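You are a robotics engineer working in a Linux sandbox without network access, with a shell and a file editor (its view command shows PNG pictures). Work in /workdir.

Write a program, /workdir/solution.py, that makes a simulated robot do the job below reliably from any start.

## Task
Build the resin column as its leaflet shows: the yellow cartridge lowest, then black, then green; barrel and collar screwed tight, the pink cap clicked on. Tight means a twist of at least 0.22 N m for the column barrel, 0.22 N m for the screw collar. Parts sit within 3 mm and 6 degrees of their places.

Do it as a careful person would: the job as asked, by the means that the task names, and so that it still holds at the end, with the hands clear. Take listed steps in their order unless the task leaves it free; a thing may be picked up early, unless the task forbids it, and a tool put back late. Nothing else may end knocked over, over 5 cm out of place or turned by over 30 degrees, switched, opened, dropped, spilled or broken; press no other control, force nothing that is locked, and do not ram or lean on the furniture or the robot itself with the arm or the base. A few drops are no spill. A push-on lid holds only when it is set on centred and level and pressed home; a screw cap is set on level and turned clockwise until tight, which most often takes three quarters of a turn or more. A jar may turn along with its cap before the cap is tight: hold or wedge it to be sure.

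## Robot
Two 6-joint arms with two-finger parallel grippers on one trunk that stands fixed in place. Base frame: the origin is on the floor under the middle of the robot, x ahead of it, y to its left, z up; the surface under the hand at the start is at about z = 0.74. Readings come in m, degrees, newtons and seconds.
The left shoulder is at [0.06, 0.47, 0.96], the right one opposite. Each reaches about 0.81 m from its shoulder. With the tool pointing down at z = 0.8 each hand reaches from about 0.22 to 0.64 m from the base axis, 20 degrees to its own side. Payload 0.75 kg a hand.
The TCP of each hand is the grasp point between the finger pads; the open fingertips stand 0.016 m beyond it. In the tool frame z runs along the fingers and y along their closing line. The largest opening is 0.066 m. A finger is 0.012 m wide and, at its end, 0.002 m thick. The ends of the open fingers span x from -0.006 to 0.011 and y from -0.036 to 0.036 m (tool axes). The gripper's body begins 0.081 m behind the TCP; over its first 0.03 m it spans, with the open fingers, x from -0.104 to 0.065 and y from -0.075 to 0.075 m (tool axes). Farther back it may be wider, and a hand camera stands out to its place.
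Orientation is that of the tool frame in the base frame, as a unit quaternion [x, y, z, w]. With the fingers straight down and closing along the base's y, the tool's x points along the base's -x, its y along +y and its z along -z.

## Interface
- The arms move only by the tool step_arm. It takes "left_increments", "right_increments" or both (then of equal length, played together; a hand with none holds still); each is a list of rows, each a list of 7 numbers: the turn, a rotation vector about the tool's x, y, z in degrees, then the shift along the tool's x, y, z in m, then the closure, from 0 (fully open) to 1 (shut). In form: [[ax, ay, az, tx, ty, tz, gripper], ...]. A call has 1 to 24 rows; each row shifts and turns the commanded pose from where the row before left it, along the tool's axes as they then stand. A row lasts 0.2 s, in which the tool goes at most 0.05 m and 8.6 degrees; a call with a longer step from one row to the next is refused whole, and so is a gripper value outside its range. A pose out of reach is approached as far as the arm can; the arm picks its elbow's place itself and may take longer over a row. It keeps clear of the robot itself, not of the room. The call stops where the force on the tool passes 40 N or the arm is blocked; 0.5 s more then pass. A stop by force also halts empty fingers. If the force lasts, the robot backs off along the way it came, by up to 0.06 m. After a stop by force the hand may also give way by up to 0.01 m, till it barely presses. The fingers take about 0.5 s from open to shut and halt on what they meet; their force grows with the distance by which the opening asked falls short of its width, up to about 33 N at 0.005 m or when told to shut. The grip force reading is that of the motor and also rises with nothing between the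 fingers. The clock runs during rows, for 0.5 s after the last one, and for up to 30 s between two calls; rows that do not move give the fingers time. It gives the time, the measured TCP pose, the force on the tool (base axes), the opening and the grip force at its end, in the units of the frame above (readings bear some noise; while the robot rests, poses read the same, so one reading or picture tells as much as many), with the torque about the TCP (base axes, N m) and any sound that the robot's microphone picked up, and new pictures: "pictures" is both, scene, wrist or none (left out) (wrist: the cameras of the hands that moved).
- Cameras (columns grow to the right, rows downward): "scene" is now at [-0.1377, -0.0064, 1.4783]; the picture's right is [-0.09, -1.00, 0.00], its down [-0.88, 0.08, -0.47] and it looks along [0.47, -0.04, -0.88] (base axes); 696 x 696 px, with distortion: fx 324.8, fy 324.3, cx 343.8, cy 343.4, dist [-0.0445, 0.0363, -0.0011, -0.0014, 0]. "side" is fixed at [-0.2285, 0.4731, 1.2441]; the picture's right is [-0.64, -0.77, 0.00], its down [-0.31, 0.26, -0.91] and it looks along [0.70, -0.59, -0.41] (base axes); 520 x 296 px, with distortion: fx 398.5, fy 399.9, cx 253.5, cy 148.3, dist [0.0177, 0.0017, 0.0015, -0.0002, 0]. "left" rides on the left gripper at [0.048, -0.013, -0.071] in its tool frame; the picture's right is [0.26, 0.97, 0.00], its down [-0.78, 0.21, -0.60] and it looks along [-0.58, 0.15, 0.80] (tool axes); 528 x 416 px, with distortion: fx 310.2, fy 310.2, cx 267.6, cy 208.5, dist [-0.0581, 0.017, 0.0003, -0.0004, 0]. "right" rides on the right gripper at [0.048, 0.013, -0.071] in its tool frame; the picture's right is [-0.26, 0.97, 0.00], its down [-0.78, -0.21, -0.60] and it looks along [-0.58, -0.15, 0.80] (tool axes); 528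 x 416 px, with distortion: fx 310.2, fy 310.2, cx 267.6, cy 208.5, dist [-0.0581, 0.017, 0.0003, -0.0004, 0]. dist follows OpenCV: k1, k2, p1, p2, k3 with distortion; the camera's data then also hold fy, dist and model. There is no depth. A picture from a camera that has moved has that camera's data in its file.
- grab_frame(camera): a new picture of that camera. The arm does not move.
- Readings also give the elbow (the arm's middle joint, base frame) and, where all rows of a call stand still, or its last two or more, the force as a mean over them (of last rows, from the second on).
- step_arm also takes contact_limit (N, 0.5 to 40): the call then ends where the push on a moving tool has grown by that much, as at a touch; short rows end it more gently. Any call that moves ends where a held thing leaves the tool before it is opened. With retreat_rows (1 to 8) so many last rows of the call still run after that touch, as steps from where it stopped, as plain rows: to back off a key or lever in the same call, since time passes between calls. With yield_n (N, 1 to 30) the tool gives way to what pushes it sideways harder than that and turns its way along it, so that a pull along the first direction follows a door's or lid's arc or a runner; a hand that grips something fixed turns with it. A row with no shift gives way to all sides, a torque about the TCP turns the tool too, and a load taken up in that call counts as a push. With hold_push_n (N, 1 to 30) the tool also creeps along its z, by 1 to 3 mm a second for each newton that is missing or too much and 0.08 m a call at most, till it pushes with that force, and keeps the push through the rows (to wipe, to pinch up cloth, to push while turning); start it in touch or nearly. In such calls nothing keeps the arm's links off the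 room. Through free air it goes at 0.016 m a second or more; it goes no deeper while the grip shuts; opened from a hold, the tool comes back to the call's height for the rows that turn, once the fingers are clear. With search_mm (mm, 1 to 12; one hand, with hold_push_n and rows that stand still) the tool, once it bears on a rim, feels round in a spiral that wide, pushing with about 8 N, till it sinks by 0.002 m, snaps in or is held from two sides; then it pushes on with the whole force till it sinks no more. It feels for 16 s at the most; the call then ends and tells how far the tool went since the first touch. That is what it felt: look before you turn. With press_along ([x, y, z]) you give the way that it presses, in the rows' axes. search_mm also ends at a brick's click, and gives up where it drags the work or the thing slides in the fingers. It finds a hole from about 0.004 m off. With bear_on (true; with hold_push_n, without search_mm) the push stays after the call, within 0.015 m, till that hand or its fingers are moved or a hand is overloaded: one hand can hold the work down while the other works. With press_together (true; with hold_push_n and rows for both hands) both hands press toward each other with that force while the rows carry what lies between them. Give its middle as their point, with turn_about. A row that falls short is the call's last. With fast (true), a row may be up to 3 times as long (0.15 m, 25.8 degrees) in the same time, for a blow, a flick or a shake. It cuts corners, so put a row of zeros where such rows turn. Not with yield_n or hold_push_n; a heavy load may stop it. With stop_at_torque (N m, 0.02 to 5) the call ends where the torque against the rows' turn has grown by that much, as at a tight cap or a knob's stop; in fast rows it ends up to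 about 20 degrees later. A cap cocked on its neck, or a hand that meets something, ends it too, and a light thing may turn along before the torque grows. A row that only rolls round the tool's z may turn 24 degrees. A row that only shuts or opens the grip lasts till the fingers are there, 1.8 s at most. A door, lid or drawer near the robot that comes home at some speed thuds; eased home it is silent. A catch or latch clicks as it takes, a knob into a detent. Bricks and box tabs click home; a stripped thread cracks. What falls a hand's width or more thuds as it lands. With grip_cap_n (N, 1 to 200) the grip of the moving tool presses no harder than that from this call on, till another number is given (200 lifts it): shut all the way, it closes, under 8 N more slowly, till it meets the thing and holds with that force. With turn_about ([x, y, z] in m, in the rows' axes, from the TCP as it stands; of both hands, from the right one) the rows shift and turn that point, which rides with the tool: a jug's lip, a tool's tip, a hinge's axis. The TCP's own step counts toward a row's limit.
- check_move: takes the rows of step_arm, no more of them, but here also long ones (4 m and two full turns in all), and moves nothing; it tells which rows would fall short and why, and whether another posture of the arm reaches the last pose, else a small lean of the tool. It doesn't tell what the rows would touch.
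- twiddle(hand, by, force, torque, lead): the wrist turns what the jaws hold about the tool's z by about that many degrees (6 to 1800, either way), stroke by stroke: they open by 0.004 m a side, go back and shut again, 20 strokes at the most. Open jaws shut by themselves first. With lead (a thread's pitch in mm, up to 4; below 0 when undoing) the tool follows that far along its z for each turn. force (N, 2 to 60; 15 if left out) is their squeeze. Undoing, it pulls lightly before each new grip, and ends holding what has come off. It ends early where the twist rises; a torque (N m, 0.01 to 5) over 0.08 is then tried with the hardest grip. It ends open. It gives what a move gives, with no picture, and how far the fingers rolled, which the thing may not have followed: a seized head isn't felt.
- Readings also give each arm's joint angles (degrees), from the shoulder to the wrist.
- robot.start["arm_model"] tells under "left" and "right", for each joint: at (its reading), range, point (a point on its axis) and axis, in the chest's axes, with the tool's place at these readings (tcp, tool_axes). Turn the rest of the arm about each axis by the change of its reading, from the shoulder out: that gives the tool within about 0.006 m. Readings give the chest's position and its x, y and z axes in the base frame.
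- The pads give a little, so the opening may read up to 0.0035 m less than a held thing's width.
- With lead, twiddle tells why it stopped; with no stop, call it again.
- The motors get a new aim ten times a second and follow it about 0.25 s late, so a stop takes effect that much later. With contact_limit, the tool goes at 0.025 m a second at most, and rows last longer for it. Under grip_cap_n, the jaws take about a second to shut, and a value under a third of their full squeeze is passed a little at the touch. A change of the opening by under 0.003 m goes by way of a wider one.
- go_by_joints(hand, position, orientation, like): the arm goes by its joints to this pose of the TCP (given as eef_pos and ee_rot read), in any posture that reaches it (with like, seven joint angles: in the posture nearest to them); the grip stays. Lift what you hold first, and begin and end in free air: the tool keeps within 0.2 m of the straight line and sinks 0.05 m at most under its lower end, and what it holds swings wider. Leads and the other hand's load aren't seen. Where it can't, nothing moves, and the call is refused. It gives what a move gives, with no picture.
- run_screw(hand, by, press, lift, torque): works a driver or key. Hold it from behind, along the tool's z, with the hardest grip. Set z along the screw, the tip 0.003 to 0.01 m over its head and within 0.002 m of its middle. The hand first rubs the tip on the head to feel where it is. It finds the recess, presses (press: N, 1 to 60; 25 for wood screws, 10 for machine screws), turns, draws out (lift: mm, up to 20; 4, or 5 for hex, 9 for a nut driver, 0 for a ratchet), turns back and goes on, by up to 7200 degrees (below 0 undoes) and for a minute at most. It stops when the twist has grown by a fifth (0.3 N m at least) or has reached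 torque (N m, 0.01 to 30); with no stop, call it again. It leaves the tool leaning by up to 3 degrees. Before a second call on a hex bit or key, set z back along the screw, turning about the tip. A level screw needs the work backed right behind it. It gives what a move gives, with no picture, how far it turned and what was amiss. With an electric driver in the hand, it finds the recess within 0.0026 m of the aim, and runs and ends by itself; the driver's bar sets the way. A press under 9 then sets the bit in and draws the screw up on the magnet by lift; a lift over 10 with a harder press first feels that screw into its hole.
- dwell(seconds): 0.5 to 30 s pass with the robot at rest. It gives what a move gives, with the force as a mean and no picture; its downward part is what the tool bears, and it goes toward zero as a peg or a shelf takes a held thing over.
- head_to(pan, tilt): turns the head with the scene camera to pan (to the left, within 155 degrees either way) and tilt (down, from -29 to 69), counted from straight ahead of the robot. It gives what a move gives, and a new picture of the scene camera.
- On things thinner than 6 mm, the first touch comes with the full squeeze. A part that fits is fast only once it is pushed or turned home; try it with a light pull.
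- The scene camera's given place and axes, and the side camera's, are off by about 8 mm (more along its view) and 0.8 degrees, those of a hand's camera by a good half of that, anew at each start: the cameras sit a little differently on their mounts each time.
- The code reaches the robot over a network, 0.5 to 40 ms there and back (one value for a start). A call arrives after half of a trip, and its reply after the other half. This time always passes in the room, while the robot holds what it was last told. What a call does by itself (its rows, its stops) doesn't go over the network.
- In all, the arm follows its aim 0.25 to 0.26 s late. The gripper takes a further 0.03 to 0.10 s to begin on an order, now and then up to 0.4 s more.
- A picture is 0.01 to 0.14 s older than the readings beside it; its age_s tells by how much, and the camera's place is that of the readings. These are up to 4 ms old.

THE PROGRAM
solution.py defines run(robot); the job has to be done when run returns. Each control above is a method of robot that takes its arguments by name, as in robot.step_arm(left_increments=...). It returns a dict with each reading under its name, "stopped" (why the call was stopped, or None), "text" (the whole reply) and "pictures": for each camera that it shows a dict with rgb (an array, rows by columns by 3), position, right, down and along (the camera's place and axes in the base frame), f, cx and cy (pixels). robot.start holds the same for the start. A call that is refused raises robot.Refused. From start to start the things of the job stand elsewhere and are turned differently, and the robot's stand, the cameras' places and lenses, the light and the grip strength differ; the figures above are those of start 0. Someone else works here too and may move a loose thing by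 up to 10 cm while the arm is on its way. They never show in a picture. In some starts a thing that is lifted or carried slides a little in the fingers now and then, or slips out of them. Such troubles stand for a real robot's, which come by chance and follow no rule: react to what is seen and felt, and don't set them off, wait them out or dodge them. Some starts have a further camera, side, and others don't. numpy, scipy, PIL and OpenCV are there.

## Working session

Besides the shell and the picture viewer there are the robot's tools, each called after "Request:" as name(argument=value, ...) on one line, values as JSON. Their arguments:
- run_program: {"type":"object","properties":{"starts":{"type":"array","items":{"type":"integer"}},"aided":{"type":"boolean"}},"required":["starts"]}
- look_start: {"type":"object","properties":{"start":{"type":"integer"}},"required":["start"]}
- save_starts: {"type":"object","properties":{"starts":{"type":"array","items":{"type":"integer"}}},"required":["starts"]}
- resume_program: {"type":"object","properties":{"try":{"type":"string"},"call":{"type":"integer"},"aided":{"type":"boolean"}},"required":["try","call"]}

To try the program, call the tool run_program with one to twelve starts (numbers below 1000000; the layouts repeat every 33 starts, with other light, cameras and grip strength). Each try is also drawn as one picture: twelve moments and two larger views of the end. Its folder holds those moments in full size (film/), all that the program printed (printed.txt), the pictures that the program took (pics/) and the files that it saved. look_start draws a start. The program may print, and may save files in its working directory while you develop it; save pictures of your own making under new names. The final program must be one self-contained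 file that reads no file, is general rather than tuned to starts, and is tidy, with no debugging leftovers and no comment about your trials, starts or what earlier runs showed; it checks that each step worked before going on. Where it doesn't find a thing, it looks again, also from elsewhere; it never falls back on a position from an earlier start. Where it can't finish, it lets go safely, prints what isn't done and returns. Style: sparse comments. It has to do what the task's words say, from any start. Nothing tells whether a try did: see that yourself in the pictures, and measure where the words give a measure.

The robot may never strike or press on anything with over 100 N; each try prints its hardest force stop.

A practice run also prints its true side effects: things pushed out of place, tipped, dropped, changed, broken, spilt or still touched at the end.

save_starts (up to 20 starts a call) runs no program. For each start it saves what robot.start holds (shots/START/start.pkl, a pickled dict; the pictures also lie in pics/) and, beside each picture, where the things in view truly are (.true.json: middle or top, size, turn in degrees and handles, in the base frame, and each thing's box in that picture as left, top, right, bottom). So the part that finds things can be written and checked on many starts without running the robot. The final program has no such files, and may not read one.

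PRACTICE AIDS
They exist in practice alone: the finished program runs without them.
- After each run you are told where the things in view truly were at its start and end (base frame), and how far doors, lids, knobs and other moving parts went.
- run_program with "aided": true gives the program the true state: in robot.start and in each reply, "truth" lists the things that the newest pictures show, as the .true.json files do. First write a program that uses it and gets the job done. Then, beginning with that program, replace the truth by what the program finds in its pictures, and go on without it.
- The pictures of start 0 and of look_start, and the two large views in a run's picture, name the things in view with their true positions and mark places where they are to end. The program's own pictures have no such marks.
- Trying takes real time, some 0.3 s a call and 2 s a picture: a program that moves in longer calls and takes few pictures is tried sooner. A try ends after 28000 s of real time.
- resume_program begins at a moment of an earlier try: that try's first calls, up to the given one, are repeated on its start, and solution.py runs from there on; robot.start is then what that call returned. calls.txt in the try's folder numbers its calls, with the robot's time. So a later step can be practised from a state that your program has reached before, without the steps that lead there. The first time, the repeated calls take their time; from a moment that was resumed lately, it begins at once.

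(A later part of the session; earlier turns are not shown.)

Request:
run_program(starts=[0], aided=true)

```text
start 0: the program ran to its end; ended at 24 s after 16 calls; force stops 0; side effects: none; picture: runs/003_start0/film.png
truly, at the start (base frame, m): large frit middle [0.37, 0.085, 0.76], turned -90.0 degrees; seal ring middle [0.37, -0.145, 0.76], turned -90.0 degrees; resin cartridge middle [0.288, 0.133, 0.755], turned -116.0 degrees; carbon cartridge middle [0.426, 0.178, 0.763], turned -95.0 degrees; guard cartridge middle [0.569, -0.084, 0.763], turned -95.0 degrees; small frit middle [0.37, 0.17, 0.76], turned -90.0 degrees; column head middle [0.329, -0.019, 0.769], turned 37.0 degrees; column barrel middle [0.553, 0.11, 0.801], turned 95.0 degrees; screw collar middle [0.51, -0.186, 0.758], turned -84.0 degrees; luer cap middle [0.328, -0.081, 0.756], turned -19.0 degrees; column foot middle [0.47, -0.03, 0.777], turned -90.0 degrees; column kit board middle [0.44, -0.03, 0.749], turned -90.0 degrees; blue scrub top middle [0.47, 0.435, 0.758]; resin column leaflet middle [0.722, 0.002, 0.873], turned -84.0 degrees
truly, at the end (base frame, m): large frit middle [0.37, 0.085, 0.76], turned -90.0 degrees; seal ring middle [0.37, -0.145, 0.76], turned -90.0 degrees; resin cartridge middle [0.268, 0.148, 0.755], turned -133.0 degrees; carbon cartridge middle [0.426, 0.178, 0.763], turned -95.0 degrees; guard cartridge middle [0.569, -0.084, 0.763], turned -95.0 degrees; small frit middle [0.37, 0.17, 0.76], turned -90.0 degrees; column head middle [0.329, -0.019, 0.769], turned 37.0 degrees; column barrel middle [0.553, 0.11, 0.801], turned 95.0 degrees; screw collar middle [0.51, -0.186, 0.758], turned -84.0 degrees; luer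 cap middle [0.328, -0.081, 0.756], turned -19.0 degrees; column foot middle [0.47, -0.03, 0.777], turned -90.0 degrees; column kit board middle [0.44, -0.03, 0.749], turned -90.0 degrees; resin column leaflet middle [0.722, 0.002, 0.873], turned -84.0 degrees; folded scrub top middle [0.476, -0.469, 0.749], turned -91.0 degrees; folded scrub top middle [0.459, -0.474, 0.769], turned -89.0 degrees; blue scrub top middle [0.47, 0.435, 0.758]
03], 'yaw': -95.0, 'tilt': 0, 'foot_top_z': [0.748, 0.778]}, {'name': 'guard cartridge', 'centre': [0.569, -0.084, 0.763], 'size': [0.032, 0.032, 0.03], 'yaw': -95.0, 'tilt': 0, 'foot_top_z': [0.748, 0.778]}, {'name': 'small frit', 'centre': [0.37, 0.17, 0.76], 'size': [0.032, 0.032, 0.004], 'yaw': -90.0, 'tilt': 0, 'foot_top_z': [0.758, 0.762]}, {'name': 'column head', 'centre': [0.329, -0.019, 0.769], 'size': [0.04, 0.04, 0.042], 'yaw': 37.0, 'tilt': 0, 'foot_top_z': [0.748, 0.79]}, {'name': 'column barrel', 'centre': [0.553, 0.11, 0.801], 'size': [0.046, 0.046, 0.106], 'yaw': 95.0, 'tilt': 0, 'foot_top_z': [0.748, 0.854]}, {'name': 'screw collar', 'centre': [0.51, -0.186, 0.758], 'size': [0.051, 0.051, 0.02], 'yaw': -84.0, 'tilt': 0, 'foot_top_z': [0.748, 0.768]}, {'name': 'luer cap', 'centre': [0.328, -0.081, 0.756], 'size': [0.013, 0.013, 0.016], 'yaw': -19.0, 'tilt': 0, 'foot_top_z': [0.748, 0.764]}, {'name': 'column foot', 'centre': [0.47, -0.03, 0.777], 'size': [0.11, 0.11, 0.058], 'yaw': -90.0, 'tilt': 0, 'foot_top_z': [0.748, 0.806]}, {'name': 'column kit board', 'centre': [0.44, -0.03, 0.749], 'size': [0.54, 0.27, 0.018], 'yaw': -90.0, 'tilt': 0, 'foot_top_z': [0.74, 0.758]}, {'name': 'resin column leaflet', 'centre': [0.722, 0.002, 0.873], 'size': [0.42, 0.193, 0.265], 'yaw': -84.0, 'tilt': 0, 'foot_top_z': [0.74, 1.005]},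 {'name': 'folded scrub top', 'centre': [0.459, -0.474, 0.769], 'size': [0.286, 0.372, 0.02], 'yaw': -89.0, 'tilt': 0, 'foot_top_z': [0.76, 0.779]}, {'name': 'folded scrub top', 'centre': [0.476, -0.469, 0.749], 'size': [0.286, 0.372, 0.02], 'yaw': -91.0, 'tilt': 0, 'foot_top_z': [0.736, 0.762]}, {'name': 'blue scrub top', 'centre': [0.47, 0.435, 0.758], 'corners': [[0.25, 0.275, 0.766], [0.591, 0.216, 0.749], [0.587, 0.658, 0.748], [0.503, 0.721, 0.75]], 'top_z': 0.818}]
left [0.45, 0.0, 0.9] err [-130.9  123.1  -87.8] [0.8  3.67 0.23] None
left [0.45, -0.03, 0.86] err [-136.6  125.9  -78. ] [ 0.34  3.32 -0.11] None
left [0.33, -0.03, 0.83] err [-97.7 128.4 -71.9] [-0.34  2.64  4.58] None
left [0.37, 0.085, 0.8] err [-138.    14.3  -40.8] [-0.69  2.52  5.16] None
left [0.37, 0.085, 0.92] err [-162.1   13.8  -52.8] [ 1.26  3.78 -0.34] None
left [0.53, 0.11, 0.92] err [-163.8   13.4  -52.8] [0.   3.67 0.11] None
left [0.4, 0.25, 1.0] err [-153.4    7.1  -48.1] [-0.34  3.44 -0.23] None
right [0.36, -0.145, 0.81] err [-1.1 -2.1  1.8] [ 0.    0.34 -0.11] None
right [0.5, -0.186, 0.81] err [-1.  -0.7  1.2] [ 0.11  0.23 -0.34] None
```

Request:
look_start(start=28)

```text
clock: 0.0
left_eef_pos: [0.3674, 0.1973, 0.9916]
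left_ee_rot: [0.002, 1.0, 0.006, -0.006]
left_force: [0.2, -0.5, -0.1]
left_wrist_torque: [-0.01, -0.02, -0.03]
left_opening: 0.0663
left_gripper_force: 0.1
left_joint angles: [41.6, 11.6, 0.0, 88.1, 0.0, 81.3, 41.4]
left_elbow: [0.1489, 0.392, 1.2422]
right_eef_pos: [0.2774, -0.079, 1.0589]
right_ee_rot: [-0.002, 1.0, -0.007, -0.003]
right_force: [0.8, -0.4, -1.3]
right_wrist_torque: [-0.01, -0.02, -0.02]
right_opening: 0.066
right_gripper_force: 0.0
right_joint angles: [61.0, 18.6, 0.0, 65.0, -0.1, 97.3, 60.7]
right_elbow: [0.1345, -0.3358, 1.2268]
chest position: [-0.0, 0.0003, 0.96]
chest axes: [[1.0, 0.0, 0.0], [0.0, 1.0, 0.0], [0.0, 0.0, 1.0]]
head pan, tilt: [4.6, 47.5]
pictures: runs/004_start28/pics/000_scene.png, runs/004_start28/pics/000_right.png, runs/004_start28/pics/000_left.png, runs/004_start28/pics/000_side.png
```

```bash
cd /workdir; cut -c1-400 runs/003_start0/printed.txt; cat runs/003_start0/calls.txt; ls runs/003_start0 runs/003_start0/*/
```

```text
[{'name': 'large frit', 'centre': [0.37, 0.085, 0.76], 'size': [0.04, 0.04, 0.004], 'yaw': -90.0, 'tilt': 0, 'foot_top_z': [0.758, 0.762]}, {'name': 'seal ring', 'centre': [0.37, -0.145, 0.76], 'size': [0.04, 0.04, 0.003], 'yaw': -90.0, 'tilt': 0, 'foot_top_z': [0.758, 0.761]}, {'name': 'resin cartridge', 'centre': [0.288, 0.133, 0.755], 'size': [0.032, 0.032, 0.03], 'yaw': -116.0, 'tilt': 0, 'foo
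right [0.3, -0.3, 1.05] err [0.9 1.  0.8] [-0.11  0.46  0.  ] None
clock: 1.6
left_eef_pos: [0.3851, 0.161, 0.9681]
left_ee_rot: [0.002, 1.0, 0.007, -0.005]
left_force: [-1.5, 0.9, -0.4]
left_wrist_torque: [-0.1, -0.05, -0.02]
left_opening: 0.066
left_gripper_force: 0.0
left_joint angles: [43.6, 19.6, 0.0, 80.9, -0.1, 80.5, 43.4]
left_elbow: [0.1733, 0.3613, 1.2227]
right_eef_pos: [0.3009, -0.299, 1.0508]
right_ee_rot: [0.0, 1.0, -0.001, -0.004]
right_force: [4.2, 3.3, 2.4]
right_wrist_torque: [-0.07, 0.08, 0.03]
right_opening: 0.066
right_gripper_force: 0.1
right_joint angles: [35.2, -11.7, 0.0, 104.6, 0.2, 87.6, 35.1]
right_elbow: [0.0572, -0.4725, 1.2654]
right joints allow a turn about the tool's z of: [140.0, -210.0]
chest position: [0.0, -0.0001, 0.9601]
chest axes: [[1.0, 0.0, 0.0], [0.0, 1.0, 0.0], [0.0, 0.0, 1.0]]
head pan, tilt: [-5.2, 61.8]
left [0.6, 0.1, 1.0] err [-80.5  20.1  -9.6] [-0.24  4.04  0.09] None
left [0.56, 0.1, 0.92] err [-85.4  21.7 -19.8] [0.8  5.07 0.07] None
left [0.6, 0.0, 1.0] err [-101.9   71.5  -45.2] [-0.7   3.35  0.05] None
left [0.56, 0.0, 0.92] err [-109.8   74.8  -58.2] [ 0.92  4.96 -0.03] None
left [0.6, -0.09, 1.0] err [-125.9  119.8  -85.8] [-0.82  3.23  0.16] None
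left [0.56, -0.09, 0.92] err [-135.7  126.6 -103.5] [1.38 4.96 0.01] None
clock: 10.0
left_eef_pos: [0.4243, 0.0366, 0.8165]
left_ee_rot: [0.001, 0.999, 0.012, 0.044]
left_force: [7.3, -9.9, -2.9]
left_wrist_torque: [0.09, 0.12, 0.04]
left_opening: 0.0
left_gripper_force: 25.8
left_joint angles: [51.6, 51.4, 0.0, 55.1, -5.0, 71.6, 53.0]
left_elbow: [0.2304, 0.2568, 1.101]
right_eef_pos: [0.3009, -0.3003, 1.0503]
right_ee_rot: [0.0, 1.0, 0.0, -0.003]
right_force: [3.4, 1.7, 2.4]
right_wrist_torque: [-0.09, 0.07, -0.02]
right_opening: 0.066
right_gripper_force: 0.2
right_joint angles: [35.0, -11.9, 0.0, 105.0, 0.3, 87.3, 34.9]
right_elbow: [0.0562, -0.4709, 1.2644]
left joints allow a turn about the tool's z of: [220.0, -120.0]
chest position: [0.0, -0.0001, 0.9601]
chest axes: [[1.0, 0.0, 0.0], [0.0, 1.0, 0.0], [0.0, 0.0, 1.0]]
head pan, tilt: [-5.2, 61.8]
[{'name': 'large frit', 'centre': [0.37, 0.085, 0.76], 'size': [0.04, 0.04, 0.004], 'yaw': -90.0, 'tilt': 0, 'foot_top_z': [0.758, 0.762]}, {'name': 'seal ring', 'centre': [0.37, -0.145, 0.76], 'size': [0.04, 0.04, 0.003], 'yaw': -90.0, 'tilt': 0, 'foot_top_z': [0.758, 0.761]}, {'name': 'resin cartridge', 'centre': [0.288, 0.133, 0.755], 'size': [0.032, 0.032, 0.03], 'yaw': -116.0, 'tilt': 0, 'foo
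left [0.45, 0.0, 0.9] err [-130.9  123.1  -87.8] [0.8  3.67 0.23] None
left [0.45, -0.03, 0.86] err [-136.6  125.9  -78. ] [ 0.34  3.32 -0.11] None
left [0.33, -0.03, 0.83] err [-97.7 128.4 -71.9] [-0.34  2.64  4.58] None
left [0.37, 0.085, 0.8] err [-138.    14.3  -40.8] [-0.69  2.52  5.16] None
left [0.37, 0.085, 0.92] err [-162.1   13.8  -52.8] [ 1.26  3.78 -0.34] None
left [0.53, 0.11, 0.92] err [-163.8   13.4  -52.8] [0.   3.67 0.11] None
left [0.4, 0.25, 1.0] err [-153.4    7.1  -48.1] [-0.34  3.44 -0.23] None
right [0.36, -0.145, 0.81] err [-1.1 -2.1  1.8] [ 0.    0.34 -0.11] None
right [0.5, -0.186, 0.81] err [-1.  -0.7  1.2] [ 0.11  0.23 -0.34] None
1 1.6 s step_arm
2 3.5 s step_arm
3 4.8 s step_arm
4 6.0 s step_arm
5 7.3 s step_arm
6 8.7 s step_arm
7 10.0 s step_arm
8 11.5 s step_arm
9 12.5 s step_arm
10 14.0 s step_arm
11 14.7 s step_arm
12 16.1 s step_arm
13 17.8 s step_arm
14 19.7 s step_arm
15 22.2 s step_arm
16 23.8 s step_arm
runs/003_start0:
calls.txt
film
film.png
pics
printed.txt
solution.py

runs/003_start0/film/:
00_0s.png
01_0s.png
02_6s.png
03_6s.png
04_12s.png
05_12s.png
06_18s.png
07_18s.png
08_24s.png
09_24s.png
10_24s.png
11_24s.png

runs/003_start0/pics/:
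000_left.json
000_left.png
000_right.json
000_right.png
000_scene.json
000_scene.png
000_side.json
000_side.png
001_right.json
001_right.png
002_left.json
002_left.png
003_left.json
003_left.png
004_left.json
004_left.png
006_left.json
006_left.png
007_left.json
007_left.png
008_left.json
008_left.png
009_left.json
009_left.png
009_scene.json
009_scene.png
010_left.json
010_left.png
011_left.json
011_left.png
012_left.json
012_left.png
013_left.json
013_left.png
014_left.json
014_left.png
016_left.json
016_left.png
017_right.json
017_right.png
018_right.json
018_right.png
018_scene.json
018_scene.png
```

View /workdir/runs/003_start0/film.png

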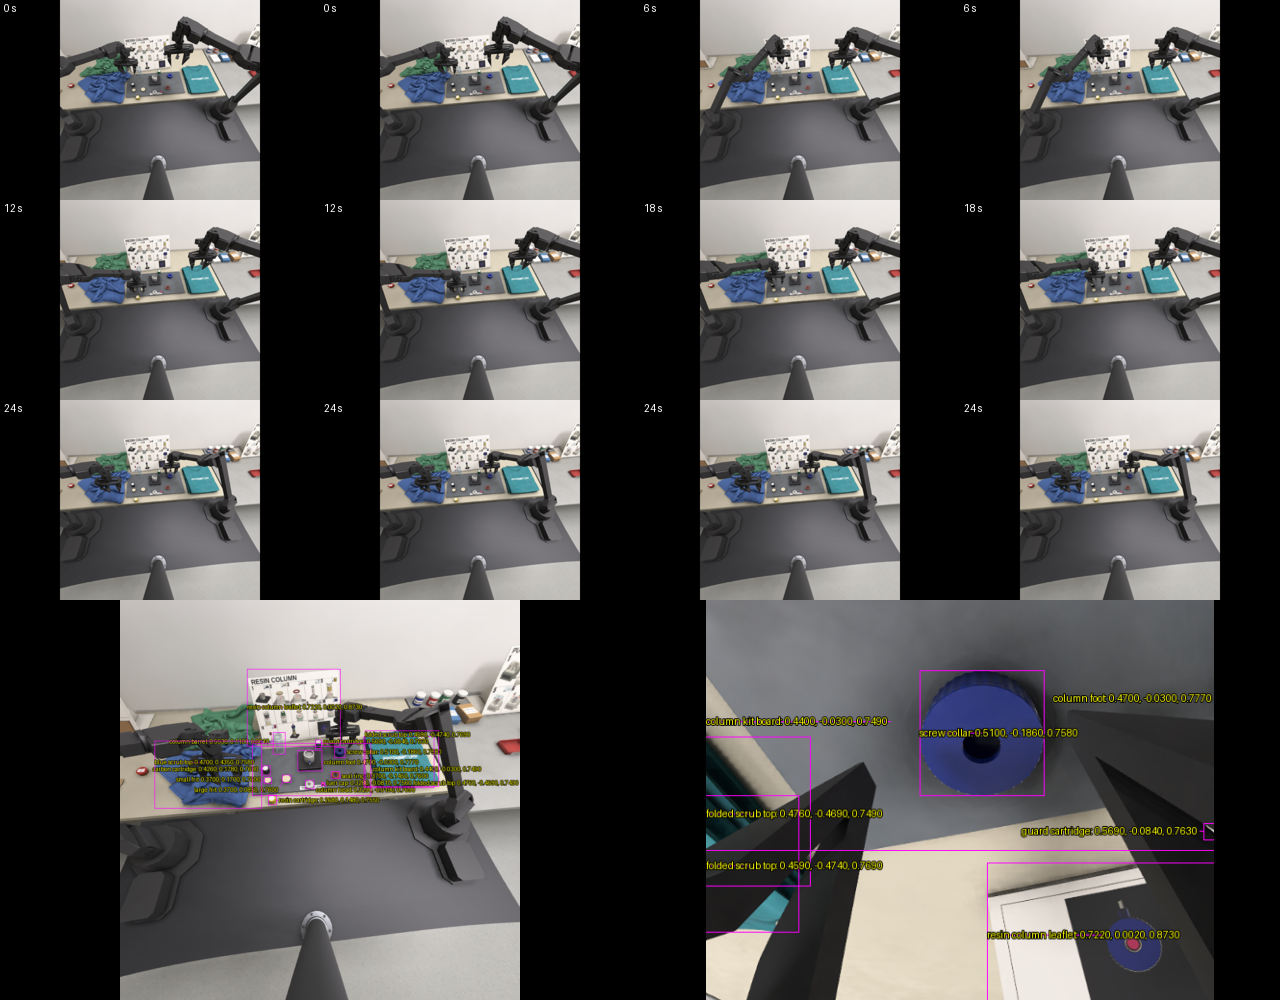

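View /workdir/runs/004_start28/pics/000_side.png

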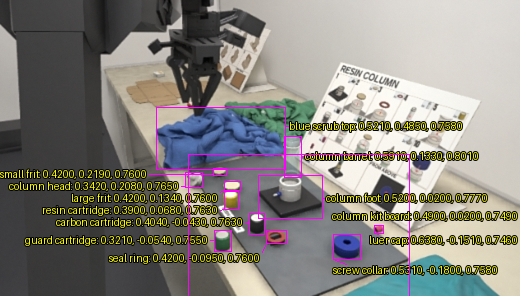

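```bash
mkdir -p /workdir/dev; cd /workdir; cat > dev/lib0.py <<'E'
import numpy as np, pickle
from scipy.spatial.transform import Rotation as Rot
np.set_printoptions(precision=4,suppress=True,linewidth=200)
SH={'left':np.array([0.06,0.47,0.96]),'right':np.array([0.06,-0.47,0.96])}
D=Rot.from_quat([0,1,0,0])
def pose(r,h): return np.array(r[h+'_eef_pos']), Rot.from_quat(r[h+'_ee_rot'])
def ori(az,tilt,roll=0):
    # fingers lean towards azimuth az by tilt; camera below/behind for roll 0
    return Rot.from_euler('z',az,degrees=True)*Rot.from_euler('y',-tilt,degrees=True)*D*Rot.from_euler('z',roll,degrees=True)
def rows_to(p0,R0,p1,R1,g,step=0.03,ang=7):
    d=p1-p0; rv=(R0.inv()*R1).as_rotvec()
    n=int(max(1,np.ceil(np.linalg.norm(d)/step),np.ceil(np.degrees(np.linalg.norm(rv))/ang)))
    rows=[];R=R0
    for i in range(n):
        rows.append([float(v) for v in list(np.degrees(rv/n))+list(R.inv().apply(d/n))+[g]]); R=R*Rot.from_rotvec(rv/n)
    return rows
def reach(h,p,R): return np.linalg.norm(np.array(p)-0.2*R.apply([0,0,1])-SH[h])
class Bot:
    def __init__(s,robot):
        s.robot=robot; s.r=robot.start; s.cmd={h:pose(s.r,h) for h in SH}; s.g={h:0 for h in SH}; s.log=[]
        s.T={t['name']:t for t in s.r.get('truth') or []}
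    def note(s,r,tag=''):
        s.r=r
        for t in r.get('truth') or []: s.T[t['name']]=t
        s.log.append(dict(r,tag=tag,cmd={h:(c[0],c[1].as_quat()) for h,c in s.cmd.items()}))
    def go(s,h,p,R=None,g=None,pics='wrist',step=0.03,ang=7,hold=0,**kw):
        p=np.array(p,float); R=s.cmd[h][1] if R is None else R
        if g is not None: s.g[h]=g
        if reach(h,p,R)>0.597: print('SKIP out of reach',h,p,reach(h,p,R)); return
        rows=rows_to(*s.cmd[h],p,R,s.g[h],step,ang)+[[0,0,0,0,0,0,s.g[h]]]*hold
        for i in range(0,len(rows),24):
            r=s.robot.step_arm(**{h+'_increments':rows[i:i+24]},pictures=pics if i+24>=len(rows) else 'none',**kw)
        s.cmd[h]=(p,R); s.note(r,h)
        q,Q=pose(r,h)
        print(len(s.log),h,p,'reach %.3f'%reach(h,p,R),'err',np.round((q-p)*1000,1),np.round(np.degrees((Q*R.inv()).as_rotvec()),2),r[h+'_force'],r[h+'_opening'],r['stopped'])
        return r
    def save(s):
        pickle.dump(s.log,open('log.pkl','wb'))
E
cat > dev/e1.py <<'E'
def run(robot):
    b=Bot(robot)
    b.go('right',[0.3,-0.3,1.05],D,pics='none')
    for y in (0.28,0.17,0.06):
      for x,z in((0.63,0.99),(0.6,0.9)):
        b.go('left',[x,y,z],ori(-15,35))
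    b.go('left',[0.5,0.1,0.95],ori(-30,20),pics='none')
    b.go('left',[0.47,0.17,0.87],ori(-30,0))
    b.go('left',[0.475,0.16,0.835],ori(-30,-10))
    b.go('left',[0.50,0.15,0.86],ori(-30,-30))
    b.go('left',[0.47,0.17,0.92],ori(-30,0),pics='none')
    b.go('left',[0.37,0.285,0.80],ori(-30,0))
    b.go('left',[0.37,0.285,0.80],ori(-30,25))
    b.go('left',[0.35,0.125,0.82],ori(-30,20))
    b.go('left',[0.47,0.29,0.87],ori(-10,20),pics='none')
    b.go('left',[0.537,0.268,0.83],ori(-10,25))
    b.go('left',[0.49,0.28,0.90],ori(0,0),pics='none')
    b.go('left',[0.545,0.341,0.90],ori(0,0))
    b.go('left',[0.52,0.341,0.88],ori(0,35))
    b.go('left',[0.4,0.341,1.0],ori(0,0),pics='both')
    b.go('right',[0.37,0.055,0.81],ori(55,25))
    b.go('right',[0.46,-0.005,0.80],ori(50,25))
    b.go('right',[0.53,-0.009,0.81],ori(45,35))
    b.save()
E
cat dev/lib0.py dev/e1.py > solution.py
```

```text
(no output)
```

Request:
run_program(starts=[2], aided=true)

```text
start 2: the program ran to its end; ended at 36 s after 22 calls; force stops 0; side effects: none; picture: runs/005_start2/film.png
truly, at the start (base frame, m): large frit middle [0.37, 0.285, 0.76], turned -90.0 degrees; seal ring middle [0.37, 0.055, 0.76], turned -90.0 degrees; resin cartridge middle [0.346, 0.125, 0.763], turned -118.0 degrees; carbon cartridge middle [0.274, 0.062, 0.755], turned 121.0 degrees; guard cartridge middle [0.369, 0.184, 0.763], turned -137.0 degrees; small frit middle [0.37, 0.37, 0.761], turned -90.0 degrees; column head middle [0.537, 0.268, 0.769], turned -116.0 degrees; column barrel middle [0.545, 0.341, 0.802], turned 127.0 degrees; screw collar middle [0.53, -0.009, 0.758], turned 152.0 degrees; luer cap middle [0.46, -0.005, 0.756], turned -56.0 degrees; column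 foot middle [0.47, 0.17, 0.777], turned -90.0 degrees; column kit board middle [0.44, 0.17, 0.749], turned -90.0 degrees; folded scrub top middle [0.459, -0.274, 0.769], turned -89.0 degrees; folded scrub top middle [0.476, -0.269, 0.749], turned -91.0 degrees; blue scrub top middle [0.47, 0.635, 0.758]; resin column leaflet middle [0.736, 0.144, 0.873], turned -87.0 degrees
truly, at the end (base frame, m): large frit middle [0.37, 0.285, 0.76], turned -90.0 degrees; seal ring middle [0.37, 0.055, 0.76], turned -90.0 degrees; resin cartridge middle [0.346, 0.125, 0.763], turned -118.0 degrees; carbon cartridge middle [0.274, 0.062, 0.755], turned 121.0 degrees; guard cartridge middle [0.369, 0.184, 0.763], turned -137.0 degrees; small frit middle [0.37, 0.37, 0.761], turned -90.0 degrees; column head middle [0.537, 0.268, 0.769], turned -116.0 degrees; column barrel middle [0.545, 0.341, 0.802], turned 128.0 degrees; screw collar middle [0.53, -0.009, 0.758], turned 152.0 degrees; luer cap middle [0.46, -0.005, 0.756], turned -56.0 degrees; column foot middle [0.47, 0.17, 0.777], turned -90.0 degrees; column kit board middle [0.44, 0.17, 0.749], turned -90.0 degrees; resin column leaflet middle [0.736, 0.144, 0.873], turned -87.0 degrees; folded scrub top middle [0.476, -0.269, 0.749], turned -91.0 degrees; folded scrub top middle [0.459, -0.274, 0.769], turned -89.0 degrees; blue scrub top middle [0.47, 0.635, 0.758]
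 right [ 0.3  -0.3   1.05] reach 0.413 err [ 1.2  2.6 -1. ] [ 0.46 -0.34 -0.23] [5.5, 3.2, 1.3] 0.066 None
2 left [0.63 0.28 0.99] reach 0.524 err [-3.3  0.3 -0.6] [0.12 0.85 0.06] [-7.8, 2.7, -1.3] 0.0663 None
3 left [0.6  0.28 0.9 ] reach 0.470 err [1.9 1.5 3. ] [-0.18 -0.06  0.25] [2.6, 0.0, 2.5] 0.0663 None
4 left [0.63 0.17 0.99] reach 0.567 err [-2.3  1.  -1.8] [ 0.1   0.38 -0.04] [-9.4, 6.0, -2.4] 0.0663 None
5 left [0.6  0.17 0.9 ] reach 0.518 err [  0.2   2.4 -11.8] [0.69 1.26 0.34] [9.2, -5.7, -1.4] 0.0663 None
SKIP out of reach left [0.63 0.06 0.99] 0.6269483637163669
6 left [0.6  0.06 0.9 ] reach 0.583 err [-1.3  3.1 -3.2] [ 0.38  0.31 -0.2 ] [-8.7, 8.9, 0.3] 0.0663 None
7 left [0.5  0.1  0.95] reach 0.538 err [  2.9  -0.3 -11.7] [0.92 0.32 0.01] [7.5, -7.6, -0.2] 0.0663 None
8 left [0.47 0.17 0.87] reach 0.520 err [ 4.6 -0.3  4.6] [-0.38 -0.97 -0.02] [1.5, -0.2, 1.5] 0.0663 None
9 left [0.475 0.16  0.835] reach 0.557 err [4.2 3.6 0.4] [ 0.46 -0.27  0.07] [-6.4, 5.2, -0.8] 0.0663 None
SKIP out of reach left [0.5  0.15 0.86] 0.6477416301131594
10 left [0.47 0.17 0.92] reach 0.533 err [  1.8   1.2 -10. ] [0.96 0.93 0.34] [8.6, -7.0, 0.0] 0.0663 None
11 left [0.37  0.285 0.8  ] reach 0.363 err [-0.1  0.4 -4.1] [0.62 0.55 0.45] [5.1, -3.2, -3.5] 0.0663 None
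12 left [0.37  0.285 0.8  ] reach 0.277 err [ 2.6  0.4 -1.9] [0.34 0.55 0.25] [4.3, -3.0, -3.9] 0.0663 None
13 left [0.35  0.125 0.82 ] reach 0.390 err [-0.3  4.   0.8] [ 0.5  -0.54 -0.26] [-2.4, 4.4, 1.6] 0.0663 None
14 left [0.47 0.29 0.87] reach 0.394 err [ -3.3   4.1 -11.5] [ 0.8   0.99 -0.01] [0.4, -0.2, -4.7] 0.0663 None
15 left [0.537 0.268 0.83 ] reach 0.439 err [-4.9  1.8  0.7] [ 0.07  0.66 -0.1 ] [-6.2, 1.8, 1.6] 0.0663 None
16 left [0.49 0.28 0.9 ] reach 0.491 err [ -2.7   2.1 -12. ] [ 0.8   1.03 -0.34] [-0.7, -1.0, -3.5] 0.0663 None
17 left [0.545 0.341 0.9  ] reach 0.521 err [-2.8  1.3  1.3] [0.11 0.11 0.34] [-8.5, 1.9, -1.4] 0.0663 None
18 left [0.52  0.341 0.88 ] reach 0.378 err [ 0.3  0.6 -5.3] [0.08 1.06 0.51] [6.4, -2.2, -2.1] 0.0663 None
19 left [0.4   0.341 1.   ] reach 0.436 err [-0.1  1.5 -8.1] [0.34 0.57 0.11] [-0.7, 0.2, -3.7] 0.0663 None
20 right [0.37  0.055 0.81 ] reach 0.526 err [ 0.1 -3.3  2. ] [-0.22  0.04 -0.26] [-4.5, -7.0, 2.1] 0.066 None
21 right [ 0.46  -0.005  0.8  ] reach 0.529 err [ 1.  -1.1  2.5] [ 0.   -0.1  -0.09] [-6.1, -8.5, 1.8] 0.066 None
22 right [ 0.53  -0.009  0.81 ] reach 0.544 err [-2.4 -1.4  2.1] [-0.2   0.17 -0.04] [-7.4, -7.7, 1.9] 0.066 None
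```

```bash
cd /workdir; ls runs/005_start2 runs/005_start2/pics | grep -v json; cat > dev/mont.py <<'E'
import sys,cv2,numpy as np
# mont.py out cols scale [rot] files...
out,cols,sc=sys.argv[1],int(sys.argv[2]),float(sys.argv[3]); fs=sys.argv[4:]
rot=fs[0]=='rot'
if rot: fs=fs[1:]
ims=[]
for f in fs:
    im=cv2.imread(f)
    if rot: im=im[::-1,::-1].copy()
    im=cv2.resize(im,None,fx=sc,fy=sc,interpolation=cv2.INTER_CUBIC if sc>1 else cv2.INTER_AREA)
    cv2.putText(im,f.split('/')[-1][:-4],(4,16),0,0.55,(0,255,255),1,cv2.LINE_AA); ims.append(im)
H=max(i.shape[0] for i in ims);W=max(i.shape[1] for i in ims)
M=np.zeros((H*((len(ims)+cols-1)//cols),W*cols,3),np.uint8)
for k,i in enumerate(ims): M[k//cols*H:k//cols*H+i.shape[0],k%cols*W:k%cols*W+i.shape[1]]=i
cv2.imwrite(out,M)
E
cd runs/005_start2/pics; python3 /workdir/dev/mont.py /tmp/a.png 2 1.5 rot 00[2-5]_left.png; python3 /workdir/dev/mont.py /tmp/b.png 3 1 006_left.png 00[89]_left.png 01[1-9]_left.png 02*_right.png
```

```text
runs/005_start2:
calls.txt
film
film.png
log.pkl
pics
printed.txt
solution.py

runs/005_start2/pics:
000_left.png
000_right.png
000_scene.png
000_side.png
002_left.png
003_left.png
005_left.png
006_left.png
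007_left.png
010_left.png
011_left.png
013_left.png
015_left.png
016_left.png
019_left.png
021_left.png
022_left.png
024_left.png
024_scene.png
025_right.png
026_right.png
027_right.png[ WARN:0@0.023] global loadsave.cpp:275 findDecoder imread_('00[89]_left.png'): can't open/read file: check file path/integrity
Traceback (most recent call last):
  File "/workdir/dev/mont.py", line 10, in <module>
    im=cv2.resize(im,None,fx=sc,fy=sc,interpolation=cv2.INTER_CUBIC if sc>1 else cv2.INTER_AREA)
cv2.error: OpenCV(4.12.0) /io/opencv/modules/imgproc/src/resize.cpp:4208: error: (-215:Assertion failed) !ssize.empty() in function 'resize'
```

View /tmp/a.png

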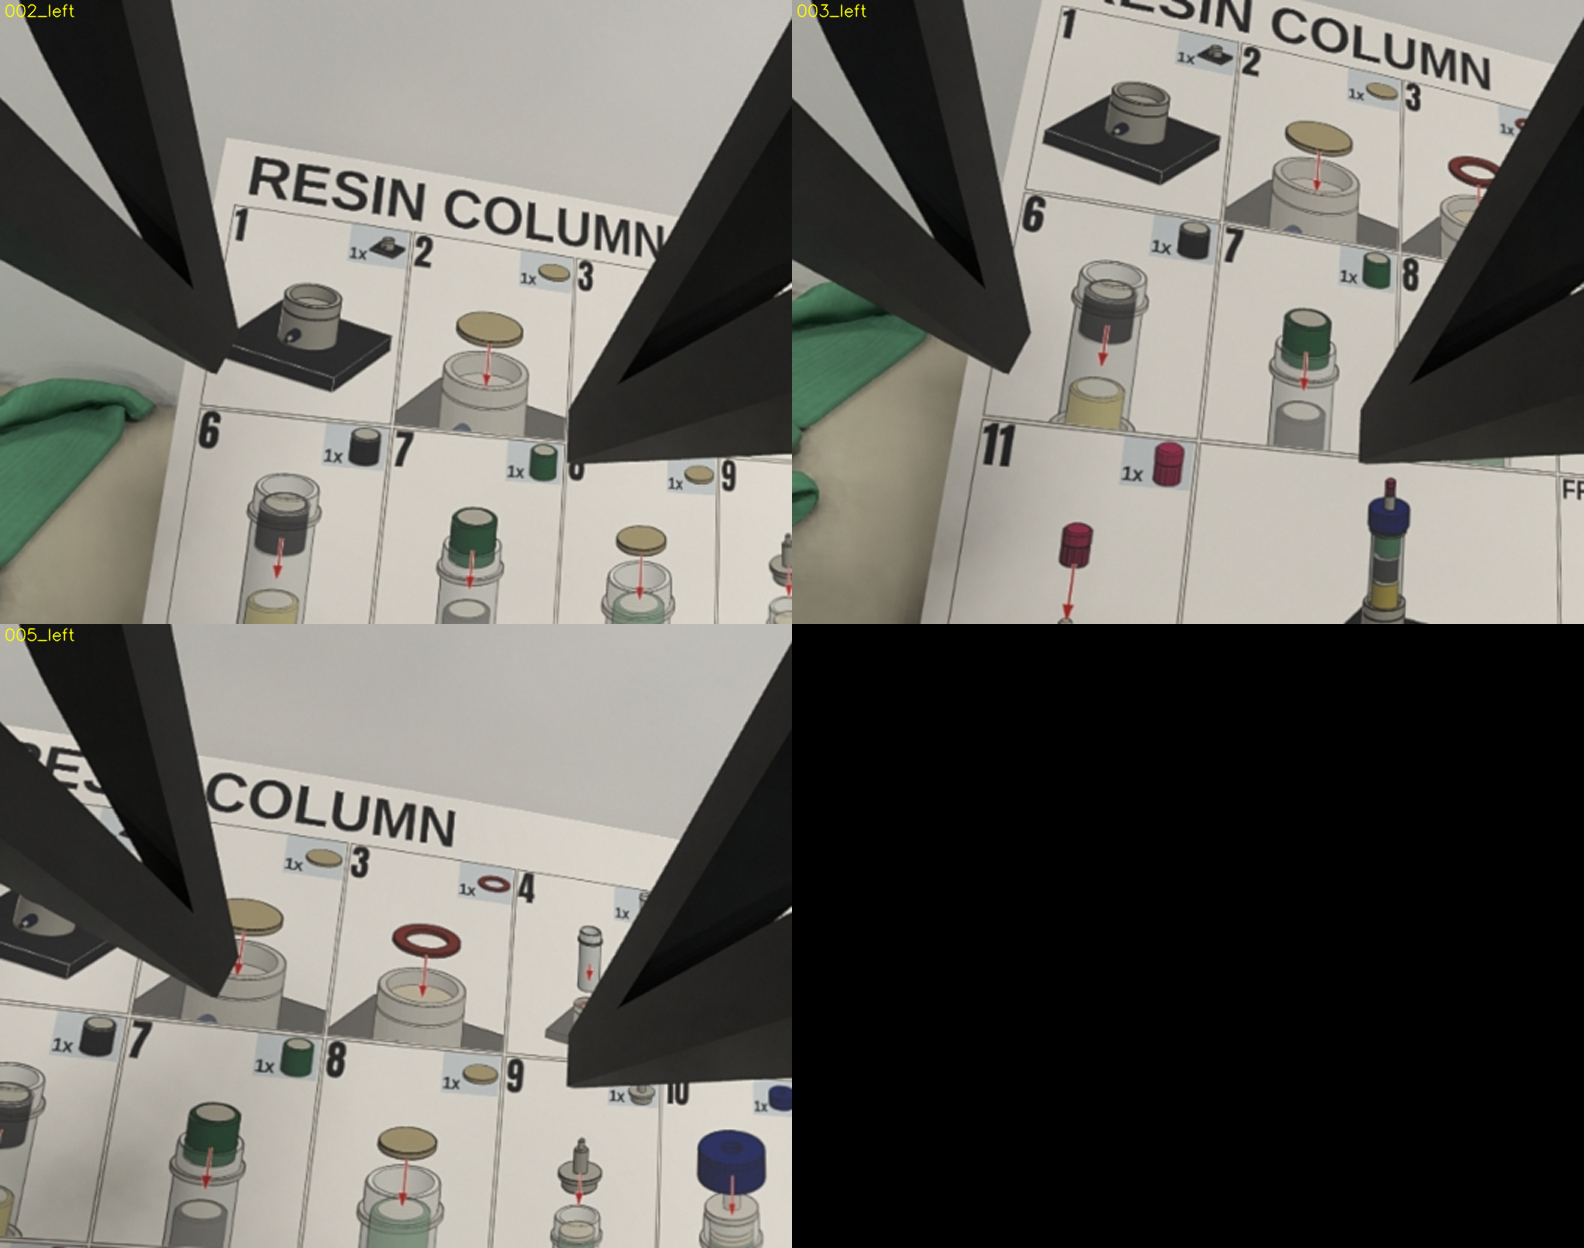

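View /tmp/b.png

```text
The path /tmp/b.png does not exist. Please provide a valid path.
```

```bash
cd /workdir/runs/005_start2/pics; python3 /workdir/dev/mont.py /tmp/b.png 3 1 rot 00[67]_left.png 01*_left.png 02[12]_left.png 02[567]_right.png
```

```text
(no output)
```

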